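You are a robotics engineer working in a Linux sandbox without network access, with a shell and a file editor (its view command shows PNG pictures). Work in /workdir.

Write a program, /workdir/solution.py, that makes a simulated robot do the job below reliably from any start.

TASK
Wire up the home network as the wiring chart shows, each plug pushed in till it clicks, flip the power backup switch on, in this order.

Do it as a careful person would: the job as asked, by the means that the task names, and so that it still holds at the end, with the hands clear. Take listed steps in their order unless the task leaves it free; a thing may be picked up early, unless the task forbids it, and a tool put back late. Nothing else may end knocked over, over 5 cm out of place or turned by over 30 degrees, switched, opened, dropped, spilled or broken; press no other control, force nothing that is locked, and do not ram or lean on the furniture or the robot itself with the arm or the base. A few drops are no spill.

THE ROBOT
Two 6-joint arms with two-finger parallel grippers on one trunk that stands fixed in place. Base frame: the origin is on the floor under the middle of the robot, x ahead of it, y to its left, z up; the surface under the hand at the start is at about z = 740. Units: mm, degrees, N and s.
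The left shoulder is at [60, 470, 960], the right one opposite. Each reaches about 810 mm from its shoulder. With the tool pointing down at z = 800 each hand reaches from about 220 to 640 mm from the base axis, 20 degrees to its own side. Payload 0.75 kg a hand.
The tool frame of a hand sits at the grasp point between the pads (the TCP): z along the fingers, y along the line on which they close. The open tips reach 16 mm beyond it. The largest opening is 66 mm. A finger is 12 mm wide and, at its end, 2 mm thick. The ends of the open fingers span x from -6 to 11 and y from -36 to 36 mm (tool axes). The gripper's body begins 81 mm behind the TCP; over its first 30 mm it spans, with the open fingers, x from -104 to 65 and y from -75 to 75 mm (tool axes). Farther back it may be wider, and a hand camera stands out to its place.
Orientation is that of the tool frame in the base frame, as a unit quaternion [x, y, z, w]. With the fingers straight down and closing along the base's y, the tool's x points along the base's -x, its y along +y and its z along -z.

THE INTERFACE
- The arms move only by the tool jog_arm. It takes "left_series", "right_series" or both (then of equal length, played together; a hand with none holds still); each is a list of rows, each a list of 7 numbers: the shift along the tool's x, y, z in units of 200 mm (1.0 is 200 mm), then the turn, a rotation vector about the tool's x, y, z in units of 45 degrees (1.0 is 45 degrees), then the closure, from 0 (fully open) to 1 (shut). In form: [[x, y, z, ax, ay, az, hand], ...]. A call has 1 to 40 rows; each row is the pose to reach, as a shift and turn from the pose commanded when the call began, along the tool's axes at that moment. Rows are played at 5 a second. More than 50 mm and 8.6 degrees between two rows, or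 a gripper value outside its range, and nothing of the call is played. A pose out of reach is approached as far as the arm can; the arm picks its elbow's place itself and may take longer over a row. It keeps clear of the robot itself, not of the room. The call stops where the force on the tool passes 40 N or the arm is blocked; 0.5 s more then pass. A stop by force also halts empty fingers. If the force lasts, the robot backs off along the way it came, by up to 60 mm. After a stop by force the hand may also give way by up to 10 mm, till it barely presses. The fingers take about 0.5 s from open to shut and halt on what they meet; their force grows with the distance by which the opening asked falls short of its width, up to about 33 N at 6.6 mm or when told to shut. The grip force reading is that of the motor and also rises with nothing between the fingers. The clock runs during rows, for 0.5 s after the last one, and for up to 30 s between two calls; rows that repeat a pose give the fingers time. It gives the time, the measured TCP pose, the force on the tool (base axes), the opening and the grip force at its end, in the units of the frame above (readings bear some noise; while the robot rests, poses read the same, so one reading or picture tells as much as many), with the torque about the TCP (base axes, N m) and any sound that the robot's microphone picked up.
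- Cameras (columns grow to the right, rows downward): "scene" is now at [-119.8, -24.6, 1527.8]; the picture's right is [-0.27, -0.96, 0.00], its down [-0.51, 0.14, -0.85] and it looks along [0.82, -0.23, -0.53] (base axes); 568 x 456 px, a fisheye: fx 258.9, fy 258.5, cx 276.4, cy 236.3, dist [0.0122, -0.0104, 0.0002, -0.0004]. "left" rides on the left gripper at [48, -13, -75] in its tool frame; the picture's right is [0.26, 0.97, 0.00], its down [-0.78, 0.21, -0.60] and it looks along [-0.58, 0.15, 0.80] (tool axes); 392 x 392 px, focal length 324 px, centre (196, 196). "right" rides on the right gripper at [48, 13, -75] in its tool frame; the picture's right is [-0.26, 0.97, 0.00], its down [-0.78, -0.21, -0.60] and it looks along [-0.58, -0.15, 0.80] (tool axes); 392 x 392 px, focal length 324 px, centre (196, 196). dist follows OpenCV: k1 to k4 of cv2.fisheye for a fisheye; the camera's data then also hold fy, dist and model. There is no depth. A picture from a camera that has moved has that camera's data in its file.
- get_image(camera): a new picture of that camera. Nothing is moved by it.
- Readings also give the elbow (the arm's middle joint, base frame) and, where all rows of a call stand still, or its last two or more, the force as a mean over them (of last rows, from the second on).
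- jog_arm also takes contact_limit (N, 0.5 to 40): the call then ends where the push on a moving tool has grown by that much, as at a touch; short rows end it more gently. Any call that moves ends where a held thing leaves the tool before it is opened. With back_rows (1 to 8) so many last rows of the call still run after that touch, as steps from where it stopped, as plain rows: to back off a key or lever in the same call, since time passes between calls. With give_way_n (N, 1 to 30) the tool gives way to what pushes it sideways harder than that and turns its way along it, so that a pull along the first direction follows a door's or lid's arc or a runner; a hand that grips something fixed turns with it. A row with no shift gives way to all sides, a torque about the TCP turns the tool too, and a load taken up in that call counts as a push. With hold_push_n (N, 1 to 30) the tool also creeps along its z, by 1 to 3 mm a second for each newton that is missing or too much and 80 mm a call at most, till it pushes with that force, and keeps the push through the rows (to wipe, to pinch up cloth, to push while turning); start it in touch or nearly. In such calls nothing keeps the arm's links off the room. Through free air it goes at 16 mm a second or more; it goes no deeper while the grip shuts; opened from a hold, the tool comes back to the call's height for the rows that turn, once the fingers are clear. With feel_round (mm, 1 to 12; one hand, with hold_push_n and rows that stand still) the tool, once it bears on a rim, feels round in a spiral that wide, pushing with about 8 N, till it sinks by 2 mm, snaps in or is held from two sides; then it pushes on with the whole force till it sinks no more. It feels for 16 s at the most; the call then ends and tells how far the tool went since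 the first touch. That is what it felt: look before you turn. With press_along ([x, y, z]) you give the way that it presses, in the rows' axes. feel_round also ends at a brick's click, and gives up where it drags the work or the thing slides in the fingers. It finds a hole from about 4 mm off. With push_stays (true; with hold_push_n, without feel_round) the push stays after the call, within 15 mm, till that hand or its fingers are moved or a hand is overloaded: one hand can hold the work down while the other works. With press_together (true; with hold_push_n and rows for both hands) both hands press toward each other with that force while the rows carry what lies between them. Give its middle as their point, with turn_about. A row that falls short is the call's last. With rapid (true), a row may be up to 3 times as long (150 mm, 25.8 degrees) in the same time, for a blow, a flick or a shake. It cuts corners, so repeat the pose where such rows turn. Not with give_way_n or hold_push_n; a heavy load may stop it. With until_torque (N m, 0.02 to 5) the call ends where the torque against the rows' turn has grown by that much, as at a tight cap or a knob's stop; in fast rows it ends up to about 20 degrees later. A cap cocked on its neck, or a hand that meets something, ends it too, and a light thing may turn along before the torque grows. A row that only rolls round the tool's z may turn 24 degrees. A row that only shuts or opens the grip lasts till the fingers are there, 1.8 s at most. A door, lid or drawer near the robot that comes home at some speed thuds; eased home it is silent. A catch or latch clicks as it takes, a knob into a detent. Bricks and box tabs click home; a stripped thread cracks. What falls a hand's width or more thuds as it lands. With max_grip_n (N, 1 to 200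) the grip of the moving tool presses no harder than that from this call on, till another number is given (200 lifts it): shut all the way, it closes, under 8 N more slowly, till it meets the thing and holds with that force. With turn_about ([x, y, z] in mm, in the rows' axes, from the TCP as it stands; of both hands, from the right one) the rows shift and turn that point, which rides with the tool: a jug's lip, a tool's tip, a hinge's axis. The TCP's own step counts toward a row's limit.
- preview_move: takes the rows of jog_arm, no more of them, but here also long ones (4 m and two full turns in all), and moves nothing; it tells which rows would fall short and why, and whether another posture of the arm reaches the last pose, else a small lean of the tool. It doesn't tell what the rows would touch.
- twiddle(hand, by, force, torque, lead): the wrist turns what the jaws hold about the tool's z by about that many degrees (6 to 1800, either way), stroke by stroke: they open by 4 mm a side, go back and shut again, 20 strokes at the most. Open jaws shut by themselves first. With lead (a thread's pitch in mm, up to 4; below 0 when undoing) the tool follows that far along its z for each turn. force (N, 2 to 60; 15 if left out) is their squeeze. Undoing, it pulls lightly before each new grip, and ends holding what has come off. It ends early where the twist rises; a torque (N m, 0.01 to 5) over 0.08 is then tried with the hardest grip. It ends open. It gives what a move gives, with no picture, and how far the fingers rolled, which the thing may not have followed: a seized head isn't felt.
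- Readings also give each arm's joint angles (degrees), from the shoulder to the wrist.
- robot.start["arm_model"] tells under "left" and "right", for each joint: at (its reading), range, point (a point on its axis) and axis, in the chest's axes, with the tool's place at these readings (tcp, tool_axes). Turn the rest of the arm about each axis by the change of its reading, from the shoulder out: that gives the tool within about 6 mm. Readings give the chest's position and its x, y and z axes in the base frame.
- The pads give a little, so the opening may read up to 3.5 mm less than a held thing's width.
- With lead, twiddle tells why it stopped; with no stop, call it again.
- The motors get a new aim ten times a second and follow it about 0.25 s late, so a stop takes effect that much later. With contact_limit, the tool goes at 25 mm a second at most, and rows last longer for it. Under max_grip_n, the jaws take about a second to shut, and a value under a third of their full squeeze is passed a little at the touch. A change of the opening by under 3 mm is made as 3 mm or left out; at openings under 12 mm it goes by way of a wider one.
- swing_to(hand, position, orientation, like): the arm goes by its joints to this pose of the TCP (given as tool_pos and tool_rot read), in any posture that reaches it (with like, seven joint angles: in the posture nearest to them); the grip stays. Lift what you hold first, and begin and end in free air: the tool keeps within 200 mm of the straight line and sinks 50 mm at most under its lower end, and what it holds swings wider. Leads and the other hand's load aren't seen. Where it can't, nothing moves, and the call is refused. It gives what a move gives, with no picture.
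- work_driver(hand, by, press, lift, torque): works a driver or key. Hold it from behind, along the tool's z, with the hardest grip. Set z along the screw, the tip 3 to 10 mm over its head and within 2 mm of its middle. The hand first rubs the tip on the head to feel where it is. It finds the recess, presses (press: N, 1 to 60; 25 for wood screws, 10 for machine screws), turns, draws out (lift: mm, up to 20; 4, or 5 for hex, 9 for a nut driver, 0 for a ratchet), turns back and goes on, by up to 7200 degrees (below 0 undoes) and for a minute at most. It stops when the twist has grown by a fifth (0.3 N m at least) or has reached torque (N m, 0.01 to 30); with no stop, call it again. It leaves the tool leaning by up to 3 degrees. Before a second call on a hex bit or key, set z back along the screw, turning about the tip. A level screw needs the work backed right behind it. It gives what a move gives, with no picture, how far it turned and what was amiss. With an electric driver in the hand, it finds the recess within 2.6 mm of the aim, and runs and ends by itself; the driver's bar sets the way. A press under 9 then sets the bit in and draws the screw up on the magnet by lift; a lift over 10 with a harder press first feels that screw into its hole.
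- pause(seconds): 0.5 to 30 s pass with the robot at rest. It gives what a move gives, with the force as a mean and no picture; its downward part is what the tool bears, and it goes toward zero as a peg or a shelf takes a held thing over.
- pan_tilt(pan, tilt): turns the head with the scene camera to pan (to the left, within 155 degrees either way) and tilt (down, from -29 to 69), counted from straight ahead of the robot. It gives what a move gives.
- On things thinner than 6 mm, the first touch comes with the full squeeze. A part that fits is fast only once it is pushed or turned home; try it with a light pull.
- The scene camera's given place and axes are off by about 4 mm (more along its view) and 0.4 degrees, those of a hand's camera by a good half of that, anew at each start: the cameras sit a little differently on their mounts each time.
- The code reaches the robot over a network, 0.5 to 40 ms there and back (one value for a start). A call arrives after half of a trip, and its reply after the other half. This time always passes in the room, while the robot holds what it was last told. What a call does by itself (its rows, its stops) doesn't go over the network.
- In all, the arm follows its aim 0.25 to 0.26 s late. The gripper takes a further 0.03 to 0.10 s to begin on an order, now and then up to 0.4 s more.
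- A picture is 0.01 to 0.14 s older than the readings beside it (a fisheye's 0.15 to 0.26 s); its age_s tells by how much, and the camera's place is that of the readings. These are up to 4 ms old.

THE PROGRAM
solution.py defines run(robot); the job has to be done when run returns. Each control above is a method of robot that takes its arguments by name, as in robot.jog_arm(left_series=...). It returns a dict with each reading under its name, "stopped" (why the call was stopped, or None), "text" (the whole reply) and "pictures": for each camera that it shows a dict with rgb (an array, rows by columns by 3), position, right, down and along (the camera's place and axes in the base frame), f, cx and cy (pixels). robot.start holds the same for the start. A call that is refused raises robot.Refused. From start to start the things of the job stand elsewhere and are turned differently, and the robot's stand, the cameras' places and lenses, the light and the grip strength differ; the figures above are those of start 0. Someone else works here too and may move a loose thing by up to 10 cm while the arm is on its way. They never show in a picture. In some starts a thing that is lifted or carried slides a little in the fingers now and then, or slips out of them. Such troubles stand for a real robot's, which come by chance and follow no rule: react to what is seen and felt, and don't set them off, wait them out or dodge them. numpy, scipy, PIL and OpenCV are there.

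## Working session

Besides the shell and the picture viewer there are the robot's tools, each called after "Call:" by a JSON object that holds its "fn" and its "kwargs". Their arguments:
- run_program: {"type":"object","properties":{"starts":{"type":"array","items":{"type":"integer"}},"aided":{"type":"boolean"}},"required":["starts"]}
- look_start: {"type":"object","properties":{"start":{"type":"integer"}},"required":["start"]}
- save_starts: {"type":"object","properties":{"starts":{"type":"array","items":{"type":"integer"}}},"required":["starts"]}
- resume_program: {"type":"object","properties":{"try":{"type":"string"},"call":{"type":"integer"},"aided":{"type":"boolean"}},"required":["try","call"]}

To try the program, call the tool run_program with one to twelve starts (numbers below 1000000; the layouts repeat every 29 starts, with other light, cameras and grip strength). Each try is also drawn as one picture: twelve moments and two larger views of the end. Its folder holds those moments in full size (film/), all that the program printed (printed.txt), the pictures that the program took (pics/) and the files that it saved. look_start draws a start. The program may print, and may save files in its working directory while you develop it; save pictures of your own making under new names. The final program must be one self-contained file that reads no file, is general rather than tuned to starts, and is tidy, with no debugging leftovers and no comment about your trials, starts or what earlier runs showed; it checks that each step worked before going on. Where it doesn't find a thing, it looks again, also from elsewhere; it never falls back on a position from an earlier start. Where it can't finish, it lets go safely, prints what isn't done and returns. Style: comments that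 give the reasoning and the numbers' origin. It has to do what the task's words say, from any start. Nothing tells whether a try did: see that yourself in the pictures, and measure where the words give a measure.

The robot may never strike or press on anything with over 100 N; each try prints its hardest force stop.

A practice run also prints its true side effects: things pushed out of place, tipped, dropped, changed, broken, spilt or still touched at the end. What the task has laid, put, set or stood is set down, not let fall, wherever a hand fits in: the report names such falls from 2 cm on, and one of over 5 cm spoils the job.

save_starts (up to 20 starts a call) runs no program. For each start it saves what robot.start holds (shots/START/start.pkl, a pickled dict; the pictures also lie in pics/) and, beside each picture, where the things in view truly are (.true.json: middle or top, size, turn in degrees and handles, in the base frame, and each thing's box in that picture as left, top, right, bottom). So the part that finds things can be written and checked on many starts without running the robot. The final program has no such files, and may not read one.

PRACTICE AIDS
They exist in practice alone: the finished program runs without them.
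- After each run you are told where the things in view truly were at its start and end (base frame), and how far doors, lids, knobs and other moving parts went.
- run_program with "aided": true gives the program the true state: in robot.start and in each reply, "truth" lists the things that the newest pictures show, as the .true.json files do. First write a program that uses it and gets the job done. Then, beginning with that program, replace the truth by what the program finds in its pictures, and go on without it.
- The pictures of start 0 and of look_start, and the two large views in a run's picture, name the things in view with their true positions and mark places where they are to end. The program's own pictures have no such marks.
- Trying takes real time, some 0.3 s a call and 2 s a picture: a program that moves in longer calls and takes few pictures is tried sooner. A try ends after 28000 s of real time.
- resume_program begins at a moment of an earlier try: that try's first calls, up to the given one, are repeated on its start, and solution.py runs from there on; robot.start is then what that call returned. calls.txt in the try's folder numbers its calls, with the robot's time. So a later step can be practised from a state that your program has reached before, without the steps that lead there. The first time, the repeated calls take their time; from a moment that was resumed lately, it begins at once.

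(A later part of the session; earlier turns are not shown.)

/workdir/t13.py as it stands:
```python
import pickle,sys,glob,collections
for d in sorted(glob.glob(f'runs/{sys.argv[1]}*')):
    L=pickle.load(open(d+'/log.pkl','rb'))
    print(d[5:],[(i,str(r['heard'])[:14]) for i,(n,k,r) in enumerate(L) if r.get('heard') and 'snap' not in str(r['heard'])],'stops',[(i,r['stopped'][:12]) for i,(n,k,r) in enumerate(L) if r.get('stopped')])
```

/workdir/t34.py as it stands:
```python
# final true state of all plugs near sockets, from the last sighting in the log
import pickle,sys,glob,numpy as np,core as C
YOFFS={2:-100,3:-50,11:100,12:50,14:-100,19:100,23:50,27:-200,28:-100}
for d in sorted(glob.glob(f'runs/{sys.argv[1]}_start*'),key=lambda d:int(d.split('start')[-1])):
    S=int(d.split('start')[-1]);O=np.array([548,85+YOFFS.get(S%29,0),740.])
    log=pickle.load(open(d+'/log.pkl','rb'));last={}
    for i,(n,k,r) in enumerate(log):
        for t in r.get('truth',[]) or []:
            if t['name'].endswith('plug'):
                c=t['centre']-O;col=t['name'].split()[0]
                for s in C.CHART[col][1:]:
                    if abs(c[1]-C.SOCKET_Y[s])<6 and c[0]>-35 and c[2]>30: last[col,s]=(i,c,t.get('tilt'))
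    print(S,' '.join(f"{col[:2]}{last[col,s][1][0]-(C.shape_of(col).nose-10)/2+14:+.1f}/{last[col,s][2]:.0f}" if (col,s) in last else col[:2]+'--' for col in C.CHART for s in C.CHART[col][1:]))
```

Call:
{"fn": "run_program", "kwargs": {"starts": [2416,2417,2419,2420,2421,2422,2424,2425,2426,2427,2428,2429], "aided": true}}

```text
start 2416: the program ran to its end; ended at 1510 s after 1040 calls; force stops 0; side effects: none; picture: runs/046_start2416/film.png
truly, at the start (base frame, mm): yellow network lead middle [306.0, 147.0, 743.0]; yellow network plug middle [419.0, 219.0, 746.0], turned -71.0 degrees; yellow network plug middle [440.0, 160.0, 746.0], turned -71.0 degrees; orange power lead middle [406.0, 29.0, 743.0]; orange power plug middle [474.0, 100.0, 746.0], turned -62.0 degrees; orange power plug middle [503.0, 46.0, 746.0], turned -61.0 degrees; black power lead middle [433.0, 486.0, 743.0]; black power plug middle [530.0, 464.0, 746.0], turned -121.0 degrees; black power plug middle [497.0, 411.0, 746.0], turned -121.0 degrees; blue network lead middle [324.0, -141.0, 743.0]; blue network plug middle [434.0, -138.0, 746.0], turned -105.0 degrees; blue network plug middle [418.0, -198.0, 746.0], turned -106.0 degrees; purple usb lead middle [377.0, -228.0, 743.0]; purple usb plug middle [485.0, -238.0, 745.0], turned -112.0 degrees; green audio lead middle [388.0, -100.0, 746.0]; green audio plug middle [474.0, -21.0, 745.0], turned -56.0 degrees
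truly, at the end (base frame, mm): yellow network lead middle [427.0, 248.0, 759.0]; yellow network plug middle [535.0, 107.0, 780.0], turned -90.0 degrees; orange power lead middle [442.0, 306.0, 766.0]; black power lead middle [441.0, 186.0, 766.0]; blue network lead middle [433.0, 8.0, 761.0]; blue network plug middle [535.0, 63.0, 780.0], turned -90.0 degrees; blue network plug middle [536.0, -46.0, 780.0], turned -90.0 degrees; purple usb lead middle [434.0, -152.0, 761.0]; green audio lead middle [428.0, -227.0, 762.0]; green audio plug middle [536.0, -307.0, 780.0], turned 90.0 degrees; memory module middle [400.0, -615.0, 769.0], turned -90.0 degrees; blue tape gun middle [412.0, 614.0, 769.0], turned 10.0 degrees; memory module middle [444.0, -615.0, 769.0], turned -90.0 degrees; network card middle [484.0, -612.0, 778.0], turned -90.0 degrees; graphics card middle [540.0, -614.0, 782.0], turned -90.0 degrees; slotted foam holder middle [518.0, -615.0, 754.0], turned -90.0 degrees
truly, parts that move: power backup switch turns from -11 (shut) to 11 (open) degrees: -11 at the start, -11 to 11 on the way, 11 at the end
All is wired, and the switch is on.

start 2417: the program ran to its end; ended at 1769 s after 1141 calls; force stops 0; side effects: none; picture: runs/046_start2417/film.png
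truly, at the start (base frame, mm): yellow network lead middle [391.0, 148.0, 743.0]; yellow network plug middle [526.0, 161.0, 746.0], turned -98.0 degrees; yellow network plug middle [516.0, 100.0, 746.0], turned -96.0 degrees; orange power lead middle [333.0, 93.0, 745.0]; orange power plug middle [407.0, 163.0, 746.0], turned -65.0 degrees; orange power plug middle [434.0, 89.0, 746.0], turned -72.0 degrees; black power lead middle [395.0, 415.0, 743.0]; black power plug middle [476.0, 358.0, 746.0], turned -107.0 degrees; blue network lead middle [349.0, -155.0, 743.0]; blue network plug middle [459.0, -162.0, 746.0], turned -110.0 degrees; blue network plug middle [438.0, -219.0, 746.0], turned -109.0 degrees; purple usb lead middle [418.0, -266.0, 743.0]; purple usb plug middle [523.0, -240.0, 745.0], turned -92.0 degrees; purple usb plug middle [520.0, -302.0, 745.0], turned -92.0 degrees; green audio lead middle [390.0, -16.0, 743.0]; green audio plug middle [511.0, -19.0, 745.0], turned -106.0 degrees
truly, at the end (base frame, mm): yellow network lead middle [427.0, 248.0, 759.0]; yellow network plug middle [536.0, 107.0, 780.0], turned -90.0 degrees; orange power lead middle [442.0, 306.0, 766.0]; black power lead middle [441.0, 186.0, 765.0]; black power plug middle [534.0, 220.0, 779.0], turned -90.0 degrees; black power plug middle [534.0, 151.0, 780.0], turned -90.0 degrees; blue network lead middle [433.0, 9.0, 761.0]; blue network plug middle [535.0, 63.0, 780.0], turned -90.0 degrees; purple usb lead middle [434.0, -152.0, 761.0]; green audio lead middle [428.0, -220.0, 760.0]; memory module middle [400.0, -615.0, 769.0], turned -90.0 degrees; memory module middle [444.0, -615.0, 769.0], turned -90.0 degrees; blue tape gun middle [412.0, 614.0, 769.0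], turned 10.0 degrees; network card middle [484.0, -612.0, 778.0], turned -90.0 degrees; graphics card middle [540.0, -614.0, 782.0], turned -90.0 degrees; slotted foam holder middle [518.0, -615.0, 754.0], turned -90.0 degrees
truly, parts that move: power backup switch turns from -11 (shut) to 11 (open) degrees: -11 at the start, -11 to 11 on the way, 11 at the end
All is wired, and the switch is on.

start 2419: the program ran to its end; ended at 1633 s after 1088 calls; force stops 0; side effects: none; picture: runs/046_start2419/film.png
truly, at the start (base frame, mm): yellow network lead middle [387.0, 196.0, 743.0]; yellow network plug middle [517.0, 229.0, 746.0], turned -88.0 degrees; yellow network plug middle [519.0, 168.0, 746.0], turned -87.0 degrees; orange power lead middle [327.0, 141.0, 745.0]; orange power plug middle [403.0, 204.0, 746.0], turned -68.0 degrees; orange power plug middle [427.0, 141.0, 746.0], turned -73.0 degrees; black power lead middle [376.0, 424.0, 743.0]; black power plug middle [473.0, 446.0, 746.0], turned -95.0 degrees; black power plug middle [467.0, 385.0, 746.0], turned -95.0 degrees; blue network lead middle [293.0, -59.0, 743.0]; blue network plug middle [403.0, -68.0, 746.0], turned -111.0 degrees; blue network plug middle [381.0, -126.0, 746.0], turned -111.0 degrees; purple usb lead middle [372.0, -267.0, 743.0]; purple usb plug middle [458.0, -202.0, 745.0], turned -69.0 degrees; purple usb plug middle [480.0, -260.0, 745.0], turned -69.0 degrees; green audio lead middle [349.0, 26.0, 743.0]
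truly, at the end (base frame, mm): yellow network lead middle [427.0, 297.0, 758.0]; yellow network plug middle [536.0, 157.0, 780.0], turned -90.0 degrees; orange power lead middle [443.0, 356.0, 762.0]; black power lead middle [442.0, 235.0, 765.0]; black power plug middle [534.0, 270.0, 780.0], turned -90.0 degrees; black power plug middle [534.0, 201.0, 780.0], turned -90.0 degrees; blue network lead middle [433.0, 59.0, 762.0]; blue network plug middle [536.0, 113.0, 780.0], turned -90.0 degrees; purple usb lead middle [434.0, -103.0, 762.0]; green audio lead middle [428.0, -169.0, 759.0]; memory module middle [400.0, -565.0, 769.0], turned -90.0 degrees; memory module middle [444.0, -565.0, 769.0], turned -90.0 degrees; network card middle [484.0, -562.0, 778.0], turned -90.0 degrees; graphics card middle [540.0, -564.0, 782.0], turned -90.0 degrees; slotted foam holder middle [518.0, -565.0, 754.0], turned -90.0 degrees; blue tape gun middle [412.0, 664.0, 769.0], turned 10.0 degrees
truly, parts that move: power backup switch turns from -11 (shut) to 11 (open) degrees: -11 at the start, -11 to 11 on the way, 11 at the end
All is wired, and the switch is on.

start 2420: the program ran to its end; ended at 1801 s after 1246 calls; force stops 0; side effects: none; picture: runs/046_start2420/film.png
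truly, at the start (base frame, mm): yellow network lead middle [316.0, 243.0, 744.0]; yellow network plug middle [439.0, 300.0, 746.0], turned -80.0 degrees; yellow network plug middle [449.0, 237.0, 746.0], turned -78.0 degrees; orange power lead middle [337.0, 165.0, 744.0]; orange power plug middle [433.0, 148.0, 746.0], turned -115.0 degrees; orange power plug middle [411.0, 103.0, 746.0], turned -111.0 degrees; black power lead middle [358.0, 417.0, 743.0]; black power plug middle [457.0, 413.0, 746.0], turned -111.0 degrees; black power plug middle [436.0, 355.0, 746.0], turned -111.0 degrees; blue network lead middle [370.0, -135.0, 743.0]; blue network plug middle [478.0, -109.0, 746.0], turned -93.0 degrees; blue network plug middle [474.0, -171.0, 746.0], turned -93.0 degrees; purple usb lead middle [341.0, -252.0, 743.0]; purple usb plug middle [450.0, -253.0, 745.0], turned -107.0 degrees; purple usb plug middle [432.0, -312.0, 745.0], turned -107.0 degrees; green audio lead middle [278.0, -8.0, 743.0]
truly, at the end (base frame, mm): yellow network lead middle [427.0, 248.0, 759.0]; yellow network plug middle [536.0, 107.0, 780.0], turned -90.0 degrees; orange power lead middle [445.0, 306.0, 775.0]; black power lead middle [441.0, 185.0, 765.0]; black power plug middle [534.0, 220.0, 779.0], turned -90.0 degrees; black power plug middle [534.0, 151.0, 779.0], turned -89.0 degrees; blue network lead middle [433.0, 8.0, 761.0]; blue network plug middle [535.0, 63.0, 779.0], turned -90.0 degrees; purple usb lead middle [434.0, -153.0, 762.0]; green audio lead middle [427.0, -220.0, 761.0]; green audio plug middle [536.0, -307.0, 780.0], turned -90.0 degrees; memory module middle [400.0, -615.0, 769.0], turned -90.0 degrees; blue tape gun middle [412.0, 614.0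, 769.0], turned 10.0 degrees; memory module middle [444.0, -615.0, 769.0], turned -90.0 degrees; network card middle [484.0, -612.0, 778.0], turned -90.0 degrees; graphics card middle [540.0, -614.0, 782.0], turned -90.0 degrees
truly, parts that move: power backup switch turns from -11 (shut) to 11 (open) degrees: -11 at the start, -11 to 11 on the way, 11 at the end
All is wired, and the switch is on.

start 2421: the program ran to its end; ended at 1584 s after 1093 calls; force stops 0; side effects: none; picture: runs/046_start2421/film.png
truly, at the start (base frame, mm): yellow network lead middle [366.0, 152.0, 743.0]; yellow network plug middle [501.0, 181.0, 746.0], turned -97.0 degrees; yellow network plug middle [492.0, 119.0, 746.0], turned -97.0 degrees; orange power lead middle [436.0, 98.0, 749.0]; orange power plug middle [532.0, 76.0, 746.0], turned -124.0 degrees; black power lead middle [294.0, 212.0, 743.0]; black power plug middle [377.0, 265.0, 746.0], turned -76.0 degrees; black power plug middle [393.0, 205.0, 746.0], turned -76.0 degrees; blue network lead middle [329.0, -226.0, 743.0]; blue network plug middle [436.0, -253.0, 746.0], turned -120.0 degrees; blue network plug middle [405.0, -306.0, 746.0], turned -120.0 degrees; purple usb lead middle [364.0, -437.0, 743.0]; purple usb plug middle [449.0, -369.0, 745.0], turned -68.0 degrees; green audio lead middle [268.0, -41.0, 743.0]; green audio plug middle [379.0, 8.0, 745.0], turned -81.0 degrees; green audio plug middle [388.0, -54.0, 745.0], turned -81.0 degrees
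truly, at the end (base frame, mm): yellow network lead middle [427.0, 144.0, 760.0]; yellow network plug middle [535.0, 7.0, 780.0], turned -90.0 degrees; orange power lead middle [442.0, 202.0, 770.0]; black power lead middle [441.0, 85.0, 765.0]; black power plug middle [534.0, 120.0, 780.0], turned -90.0 degrees; black power plug middle [534.0, 51.0, 780.0], turned -89.0 degrees; blue network lead middle [433.0, -91.0, 761.0]; blue network plug middle [535.0, -37.0, 780.0], turned -90.0 degrees; purple usb lead middle [434.0, -252.0, 762.0]; purple usb plug middle [533.0, -315.0, 780.0], turned -90.0 degrees; green audio lead middle [479.0, -305.0, 772.0]; green audio plug middle [536.0, -407.0, 780.0], turned -90.0 degrees; blue tape gun middle [412.0, 514.0, 769.0], turned 10.0 degrees; memory module middle [400.0, -715.0, 769.0], turned -90.0 degrees; memory module middle [444.0, -715.0, 769.0], turned -90.0 degrees; network card middle [484.0, -712.0, 778.0], turned -90.0 degrees
truly, parts that move: power backup switch turns from -11 (shut) to 11 (open) degrees: -11 at the start, -11 to 10.9 on the way, 10.9 at the end; brown carton back bottom flap turns from 90 (shut) to 0 (open) degrees: 0 at the start, 0 to 0 on the way, 0 at the end; brown carton back wall turns from 90 (shut) to 0 (open) degrees: 178 at the start, 178 to 178 on the way, 178 at the end; brown carton back top flap turns from 90 (shut) to 0 (open) degrees: 0 at the start, 0 to 0 on the way, 0 at the end
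All is wired, and the switch is on.

start 2422: the program ran to its end; ended at 1692 s after 1151 calls; force stops 0; side effects: none; picture: runs/046_start2422/film.png
truly, at the start (base frame, mm): yellow network lead middle [319.0, 229.0, 743.0]; yellow network plug middle [453.0, 240.0, 746.0], turned -98.0 degrees; yellow network plug middle [444.0, 179.0, 746.0], turned -98.0 degrees; orange power lead middle [340.0, 124.0, 745.0]; orange power plug middle [438.0, 110.0, 746.0], turned -115.0 degrees; orange power plug middle [411.0, 54.0, 746.0], turned -116.0 degrees; black power lead middle [367.0, 329.0, 743.0]; black power plug middle [456.0, 372.0, 746.0], turned -83.0 degrees; black power plug middle [464.0, 310.0, 746.0], turned -83.0 degrees; blue network lead middle [305.0, -191.0, 744.0]; blue network plug middle [384.0, -108.0, 746.0], turned -56.0 degrees; blue network plug middle [405.0, -163.0, 746.0], turned -54.0 degrees; purple usb lead middle [325.0, -264.0, 743.0]; purple usb plug middle [427.0, -229.0, 745.0], turned -88.0 degrees; purple usb plug middle [431.0, -288.0, 745.0], turned -86.0 degrees; green audio lead middle [391.0, 74.0, 743.0]
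truly, at the end (base frame, mm): yellow network lead middle [427.0, 248.0, 758.0]; yellow network plug middle [535.0, 107.0, 780.0], turned -90.0 degrees; orange power lead middle [442.0, 307.0, 766.0]; black power lead middle [442.0, 185.0, 765.0]; black power plug middle [534.0, 220.0, 780.0], turned -90.0 degrees; black power plug middle [534.0, 151.0, 780.0], turned -90.0 degrees; blue network lead middle [433.0, 9.0, 761.0]; blue network plug middle [536.0, 63.0, 780.0], turned -90.0 degrees; purple usb lead middle [434.0, -152.0, 761.0]; green audio lead middle [427.0, -220.0, 760.0]; memory module middle [400.0, -615.0, 769.0], turned -90.0 degrees; memory module middle [444.0, -615.0, 769.0], turned -90.0 degrees; blue tape gun middle [412.0, 614.0, 769.0], turned 10.0 degrees; network card middle [484.0, -612.0, 778.0], turned -90.0 degrees; graphics card middle [540.0, -614.0, 782.0], turned -90.0 degrees; slotted foam holder middle [518.0, -615.0, 754.0], turned -90.0 degrees
truly, parts that move: power backup switch turns from -11 (shut) to 11 (open) degrees: -11 at the start, -11 to 11 on the way, 11 at the end
All is wired, and the switch is on.

start 2424: the program ran to its end; ended at 1840 s after 1233 calls; force stops 0; side effects: none; picture: runs/046_start2424/film.png
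truly, at the start (base frame, mm): yellow network lead middle [312.0, 169.0, 743.0]; yellow network plug middle [430.0, 234.0, 746.0], turned -74.0 degrees; yellow network plug middle [447.0, 175.0, 746.0], turned -75.0 degrees; orange power lead middle [369.0, 101.0, 743.0]; orange power plug middle [465.0, 125.0, 746.0], turned -94.0 degrees; orange power plug middle [460.0, 63.0, 746.0], turned -94.0 degrees; black power lead middle [420.0, 324.0, 743.0]; black power plug middle [515.0, 352.0, 746.0], turned -92.0 degrees; black power plug middle [513.0, 290.0, 746.0], turned -92.0 degrees; blue network lead middle [267.0, -134.0, 743.0]; blue network plug middle [367.0, -86.0, 746.0], turned -81.0 degrees; blue network plug middle [377.0, -147.0, 746.0], turned -81.0 degrees; purple usb lead middle [278.0, -296.0, 743.0]; purple usb plug middle [370.0, -239.0, 745.0], turned -75.0 degrees; purple usb plug middle [387.0, -299.0, 745.0], turned -75.0 degrees; green audio lead middle [387.0, -43.0, 743.0]
truly, at the end (base frame, mm): yellow network lead middle [427.0, 248.0, 758.0]; yellow network plug middle [536.0, 107.0, 780.0], turned -90.0 degrees; orange power lead middle [442.0, 306.0, 765.0]; black power lead middle [442.0, 185.0, 764.0]; black power plug middle [534.0, 220.0, 780.0], turned -90.0 degrees; black power plug middle [534.0, 151.0, 780.0], turned -90.0 degrees; blue network lead middle [433.0, 9.0, 761.0]; blue network plug middle [535.0, 63.0, 780.0], turned -90.0 degrees; purple usb lead middle [434.0, -149.0, 763.0]; green audio lead middle [433.0, -209.0, 770.0]; green audio plug middle [536.0, -307.0, 780.0], turned 157.0 degrees; memory module middle [400.0, -615.0, 769.0], turned -90.0 degrees; blue tape gun middle [412.0, 614.0, 769.0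], turned 10.0 degrees; memory module middle [444.0, -615.0, 769.0], turned -90.0 degrees; network card middle [484.0, -612.0, 778.0], turned -90.0 degrees; graphics card middle [540.0, -614.0, 782.0], turned -90.0 degrees
truly, parts that move: power backup switch turns from -11 (shut) to 11 (open) degrees: -11 at the start, -11 to 11 on the way, 11 at the end
green plug: the plug has shifted in the fingers
All is wired, and the switch is on.

start 2425: the program ran to its end; ended at 1535 s after 1048 calls; force stops 0; side effects: none; picture: runs/046_start2425/film.png
truly, at the start (base frame, mm): yellow network lead middle [369.0, 235.0, 743.0]; yellow network plug middle [502.0, 213.0, 746.0], turned -113.0 degrees; yellow network plug middle [478.0, 155.0, 746.0], turned -113.0 degrees; orange power lead middle [390.0, 8.0, 744.0]; orange power plug middle [439.0, 86.0, 746.0], turned -53.0 degrees; black power lead middle [373.0, 345.0, 743.0]; black power plug middle [446.0, 412.0, 746.0], turned -66.0 degrees; black power plug middle [472.0, 356.0, 746.0], turned -66.0 degrees; blue network lead middle [339.0, -147.0, 743.0]; blue network plug middle [450.0, -140.0, 746.0], turned -103.0 degrees; blue network plug middle [436.0, -201.0, 746.0], turned -103.0 degrees; purple usb lead middle [356.0, -255.0, 743.0]; purple usb plug middle [465.0, -256.0, 745.0], turned -107.0 degrees; purple usb plug middle [446.0, -316.0, 745.0], turned -107.0 degrees; green audio lead middle [326.0, -4.0, 743.0]; green audio plug middle [444.0, -30.0, 746.0], turned -117.0 degrees
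truly, at the end (base frame, mm): yellow network lead middle [427.0, 248.0, 758.0]; yellow network plug middle [536.0, 107.0, 780.0], turned -90.0 degrees; orange power lead middle [442.0, 304.0, 765.0]; black power lead middle [441.0, 185.0, 764.0]; black power plug middle [534.0, 220.0, 779.0], turned -90.0 degrees; black power plug middle [534.0, 151.0, 780.0], turned -90.0 degrees; blue network lead middle [433.0, 9.0, 761.0]; blue network plug middle [535.0, 63.0, 780.0], turned -90.0 degrees; purple usb lead middle [434.0, -152.0, 762.0]; green audio lead middle [427.0, -221.0, 761.0]; green audio plug middle [536.0, -307.0, 780.0], turned -90.0 degrees; memory module middle [400.0, -615.0, 769.0], turned -90.0 degrees; memory module middle [444.0, -615.0, 769.0], turned -90.0 degrees; blue tape gun middle [412.0, 614.0, 769.0], turned 10.0 degrees; network card middle [484.0, -612.0, 778.0], turned -90.0 degrees; graphics card middle [540.0, -614.0, 782.0], turned -90.0 degrees
truly, parts that move: power backup switch turns from -11 (shut) to 11 (open) degrees: -11 at the start, -11 to 11 on the way, 11 at the end
All is wired, and the switch is on.

start 2426: the program ran to its end; ended at 1596 s after 1098 calls; force stops 0; side effects: none; picture: runs/046_start2426/film.png
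truly, at the start (base frame, mm): yellow network lead middle [354.0, 322.0, 743.0]; yellow network plug middle [489.0, 319.0, 746.0], turned -105.0 degrees; yellow network plug middle [473.0, 259.0, 746.0], turned -105.0 degrees; orange power lead middle [370.0, 131.0, 743.0]; orange power plug middle [428.0, 211.0, 746.0], turned -54.0 degrees; orange power plug middle [465.0, 161.0, 746.0], turned -54.0 degrees; black power lead middle [429.0, 503.0, 743.0]; black power plug middle [508.0, 564.0, 746.0], turned -70.0 degrees; black power plug middle [529.0, 505.0, 746.0], turned -70.0 degrees; blue network lead middle [367.0, -15.0, 743.0]; blue network plug middle [476.0, 2.0, 746.0], turned -98.0 degrees; blue network plug middle [468.0, -60.0, 746.0], turned -98.0 degrees; purple usb lead middle [278.0, -166.0, 743.0]; purple usb plug middle [377.0, -121.0, 745.0], turned -82.0 degrees; purple usb plug middle [386.0, -183.0, 745.0], turned -82.0 degrees; green audio lead middle [291.0, 68.0, 744.0]
truly, at the end (base frame, mm): yellow network lead middle [427.0, 348.0, 759.0]; orange power lead middle [442.0, 406.0, 765.0]; black power lead middle [441.0, 286.0, 766.0]; blue network lead middle [433.0, 110.0, 764.0]; blue network plug middle [536.0, 54.0, 780.0], turned -90.0 degrees; purple usb lead middle [434.0, -52.0, 761.0]; purple usb plug middle [533.0, 10.0, 780.0], turned -90.0 degrees; green audio lead middle [433.0, -115.0, 775.0]; green audio plug middle [536.0, -34.0, 780.0], turned 40.0 degrees; memory module middle [400.0, -515.0, 769.0], turned -90.0 degrees; memory module middle [444.0, -515.0, 769.0], turned -90.0 degrees; network card middle [484.0, -512.0, 778.0], turned -90.0 degrees; graphics card middle [540.0, -514.0, 782.0], turned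 -90.0 degrees; slotted foam holder middle [518.0, -515.0, 754.0], turned -90.0 degrees; disk drive middle [588.0, -515.0, 786.0], turned -90.0 degrees; disk drive middle [634.0, -515.0, 786.0], turned -90.0 degrees
truly, parts that move: power backup switch turns from -11 (shut) to 11 (open) degrees: -11 at the start, -11 to 10.9 on the way, 10.9 at the end
green plug: stopped in row 9 (left hand): the held thing left the tool; the commanded pose is now the measured one
All is wired, and the switch is on.

start 2427: the program ran to its end; ended at 1628 s after 1076 calls; force stops 0; side effects: none; picture: runs/046_start2427/film.png
truly, at the start (base frame, mm): yellow network lead middle [375.0, 198.0, 744.0]; yellow network plug middle [479.0, 283.0, 746.0], turned -61.0 degrees; yellow network plug middle [506.0, 228.0, 746.0], turned -69.0 degrees; orange power lead middle [344.0, 110.0, 744.0]; orange power plug middle [436.0, 119.0, 746.0], turned -106.0 degrees; orange power plug middle [435.0, 63.0, 746.0], turned -101.0 degrees; black power lead middle [310.0, 284.0, 743.0]; black power plug middle [380.0, 355.0, 746.0], turned -63.0 degrees; black power plug middle [408.0, 300.0, 746.0], turned -63.0 degrees; blue network lead middle [350.0, -123.0, 743.0]; blue network plug middle [456.0, -94.0, 746.0], turned -91.0 degrees; blue network plug middle [455.0, -156.0, 746.0], turned -91.0 degrees; purple usb lead middle [278.0, -271.0, 743.0]; purple usb plug middle [384.0, -248.0, 745.0], turned -94.0 degrees; purple usb plug middle [379.0, -310.0, 745.0], turned -94.0 degrees; green audio lead middle [384.0, 35.0, 743.0]
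truly, at the end (base frame, mm): yellow network lead middle [428.0, 248.0, 757.0]; yellow network plug middle [536.0, 107.0, 780.0], turned -90.0 degrees; orange power lead middle [444.0, 308.0, 762.0]; black power lead middle [441.0, 186.0, 765.0]; black power plug middle [534.0, 220.0, 779.0], turned -90.0 degrees; black power plug middle [534.0, 151.0, 780.0], turned -90.0 degrees; blue network lead middle [433.0, 9.0, 760.0]; blue network plug middle [535.0, 63.0, 780.0], turned -90.0 degrees; purple usb lead middle [434.0, -152.0, 761.0]; green audio lead middle [429.0, -230.0, 760.0]; memory module middle [400.0, -615.0, 769.0], turned -90.0 degrees; memory module middle [444.0, -615.0, 769.0], turned -90.0 degrees; network card middle [484.0, -612.0, 778.0], turned -90.0 degrees; blue tape gun middle [412.0, 614.0, 769.0], turned 10.0 degrees; graphics card middle [540.0, -614.0, 782.0], turned -90.0 degrees; slotted foam holder middle [518.0, -615.0, 754.0], turned -90.0 degrees
truly, parts that move: power backup switch turns from -11 (shut) to 11 (open) degrees: -11 at the start, -11 to 11 on the way, 11 at the end
All is wired, and the switch is on.

start 2428: the program ran to its end; ended at 1560 s after 1059 calls; force stops 0; side effects: none; picture: runs/046_start2428/film.png
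truly, at the start (base frame, mm): yellow network lead middle [385.0, 153.0, 743.0]; yellow network plug middle [517.0, 181.0, 746.0], turned -92.0 degrees; orange power lead middle [336.0, 171.0, 746.0]; orange power plug middle [426.0, 139.0, 746.0], turned -127.0 degrees; orange power plug middle [405.0, 103.0, 746.0], turned -116.0 degrees; black power lead middle [335.0, 332.0, 743.0]; black power plug middle [426.0, 372.0, 746.0], turned -85.0 degrees; black power plug middle [431.0, 310.0, 746.0], turned -85.0 degrees; blue network lead middle [413.0, -171.0, 743.0]; blue network plug middle [523.0, -170.0, 746.0], turned -106.0 degrees; blue network plug middle [506.0, -229.0, 746.0], turned -106.0 degrees; purple usb lead middle [329.0, -284.0, 743.0]; purple usb plug middle [437.0, -287.0, 745.0], turned -108.0 degrees; purple usb plug middle [418.0, -346.0, 745.0], turned -108.0 degrees; green audio lead middle [394.0, 1.0, 743.0]; power backup switch middle [606.0, 245.0, 811.0], turned to -11.0 degrees (shut -11.0, open 11.0)
truly, at the end (base frame, mm): yellow network lead middle [426.0, 248.0, 763.0]; yellow network plug middle [536.0, 107.0, 780.0], turned -90.0 degrees; orange power lead middle [443.0, 299.0, 763.0]; black power lead middle [441.0, 186.0, 765.0]; blue network lead middle [433.0, 8.0, 761.0]; blue network plug middle [535.0, 63.0, 780.0], turned -90.0 degrees; blue network plug middle [536.0, -46.0, 780.0], turned -90.0 degrees; purple usb lead middle [434.0, -152.0, 762.0]; green audio lead middle [427.0, -221.0, 761.0]; green audio plug middle [536.0, -307.0, 780.0], turned -90.0 degrees; memory module middle [400.0, -615.0, 769.0], turned -90.0 degrees; memory module middle [444.0, -615.0, 769.0], turned -90.0 degrees; blue tape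 gun middle [412.0, 614.0, 769.0], turned 10.0 degrees; network card middle [484.0, -612.0, 778.0], turned -90.0 degrees; graphics card middle [540.0, -614.0, 782.0], turned -90.0 degrees; slotted foam holder middle [518.0, -615.0, 754.0], turned -90.0 degrees
truly, parts that move: power backup switch turns from -11 (shut) to 11 (open) degrees: -11 at the start, -11 to 11 on the way, 11 at the end
All is wired, and the switch is on.

start 2429: the program ran to its end; ended at 1631 s after 1097 calls; force stops 0; side effects: none; picture: runs/046_start2429/film.png
truly, at the start (base frame, mm): yellow network lead middle [392.0, 290.0, 744.0]; yellow network plug middle [526.0, 297.0, 746.0], turned -100.0 degrees; yellow network plug middle [516.0, 236.0, 746.0], turned -100.0 degrees; orange power lead middle [345.0, 111.0, 743.0]; orange power plug middle [443.0, 126.0, 746.0], turned -99.0 degrees; orange power plug middle [433.0, 65.0, 746.0], turned -99.0 degrees; black power lead middle [314.0, 343.0, 743.0]; black power plug middle [413.0, 345.0, 746.0], turned -107.0 degrees; black power plug middle [395.0, 286.0, 746.0], turned -107.0 degrees; blue network lead middle [381.0, -205.0, 743.0]; blue network plug middle [482.0, -161.0, 746.0], turned -83.0 degrees; blue network plug middle [490.0, -223.0, 746.0], turned -84.0 degrees; purple usb lead middle [305.0, -280.0, 743.0]; purple usb plug middle [410.0, -277.0, 745.0], turned -106.0 degrees; purple usb plug middle [405.0, -314.0, 745.0], turned -93.0 degrees; green audio lead middle [335.0, -21.0, 743.0]
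truly, at the end (base frame, mm): yellow network lead middle [427.0, 249.0, 759.0]; yellow network plug middle [536.0, 107.0, 780.0], turned -90.0 degrees; orange power lead middle [442.0, 306.0, 766.0]; black power lead middle [441.0, 185.0, 765.0]; black power plug middle [534.0, 220.0, 780.0], turned -90.0 degrees; black power plug middle [534.0, 151.0, 780.0], turned -90.0 degrees; blue network lead middle [433.0, 8.0, 761.0]; blue network plug middle [535.0, 63.0, 780.0], turned -89.0 degrees; purple usb lead middle [434.0, -152.0, 762.0]; green audio lead middle [430.0, -212.0, 770.0]; memory module middle [400.0, -615.0, 769.0], turned -90.0 degrees; memory module middle [444.0, -615.0, 769.0], turned -90.0 degrees; network card middle [484.0, -612.0, 778.0], turned -90.0 degrees; blue tape gun middle [412.0, 614.0, 769.0], turned 10.0 degrees; graphics card middle [540.0, -614.0, 782.0], turned -90.0 degrees; slotted foam holder middle [518.0, -615.0, 754.0], turned -90.0 degrees
truly, parts that move: power backup switch turns from -11 (shut) to 11 (open) degrees: -11 at the start, -11 to 11 on the way, 11 at the end
All is wired, and the switch is on.
```

```bash
cd /workdir && python t34.py 046 2>&1 | cut -c1-200 | tail -15; python t13.py 046 2>&1 | cut -c1-260 | tail -30
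```

```text
2416 ye-0.5/90 ye-0.5/91 or+0.0/90 or+0.0/91 bl+0.0/90 bl+0.0/90 bl-0.5/91 bl+0.5/91 pu-0.5/92 pu+0.5/91 gr+0.0/90 gr+0.0/90
2417 ye+0.5/90 ye+0.5/90 or+0.0/90 or+0.0/90 bl+0.0/92 bl+0.0/91 bl-0.5/91 bl+0.5/90 pu-0.5/92 pu+0.5/90 gr+0.0/90 gr+0.0/90
2419 ye+0.5/90 ye+0.5/90 or+0.0/90 or+0.0/89 bl+0.0/90 bl+0.0/90 bl+0.5/90 bl+0.5/90 pu+0.5/90 pu+0.5/90 gr+0.0/91 gr+0.0/90
2420 ye+0.5/90 ye+0.5/90 or+0.0/90 or+0.0/91 bl+0.0/92 bl+0.0/92 bl-0.5/92 bl+0.5/90 pu+0.5/91 pu+0.5/90 gr+0.0/91 gr+0.0/90
2421 ye+0.5/90 ye-0.5/91 or+0.0/91 or+0.0/91 bl+0.0/91 bl+0.0/91 bl-0.5/91 bl+0.5/90 pu-0.5/91 pu-0.5/91 gr+0.0/91 gr+0.0/90
2422 ye+0.5/90 ye-0.5/91 or+0.0/90 or+0.0/91 bl+0.0/90 bl+0.0/90 bl+0.5/90 bl-0.5/91 pu-0.5/92 pu-0.5/91 gr+0.0/91 gr+0.0/90
2424 ye+0.5/90 ye+0.5/91 or+0.0/90 or+0.0/92 bl+0.0/91 bl+0.0/90 bl-0.5/91 bl-0.5/90 pu+0.5/91 pu+0.5/90 gr+0.0/90 gr+0.0/90
2425 ye-0.5/91 ye+0.5/90 or+0.0/90 or+0.0/90 bl+0.0/92 bl+0.0/91 bl-0.5/91 bl-0.5/91 pu+0.5/90 pu+0.5/90 gr+0.0/91 gr+0.0/91
2426 ye+0.5/90 ye+0.5/90 or+0.0/92 or+0.0/90 bl+0.0/90 bl+0.0/90 bl-0.5/89 bl+0.5/90 pu-0.5/91 pu-0.5/92 gr+0.0/91 gr+0.0/90
2427 ye+0.5/90 ye+0.5/90 or+0.0/90 or+0.0/91 bl+0.0/92 bl+0.0/91 bl-0.5/91 bl+0.5/90 pu-0.5/92 pu+0.5/90 gr+0.0/90 gr+0.0/90
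2428 ye+0.5/90 ye+0.5/90 or+0.0/90 or+0.0/93 bl+0.0/90 bl+0.0/91 bl-0.5/91 bl+0.5/91 pu+0.5/91 pu+0.5/90 gr+0.0/90 gr+0.0/90
2429 ye+0.5/90 ye+0.5/90 or+0.0/90 or+0.0/90 bl+0.0/91 bl+0.0/91 bl-0.5/91 bl-0.5/90 pu+0.5/91 pu+0.5/90 gr+0.0/90 gr+0.0/90
046_start2416 [(1017, 'click')] stops []
046_start2417 [(1120, 'click')] stops []
046_start2419 [(1069, 'click')] stops []
046_start2420 [(1225, 'click')] stops []
046_start2421 [(1074, 'click')] stops []
046_start2422 [(1132, 'click')] stops []
046_start2424 [(702, 'pop'), (1212, 'click')] stops []
046_start2425 [(1025, 'click')] stops []
046_start2426 [(664, 'thud'), (1077, 'click')] stops [(664, 'stopped in r')]
046_start2427 [(1055, 'click')] stops []
046_start2428 [(1034, 'click')] stops []
046_start2429 [(1076, 'click')] stops []
```

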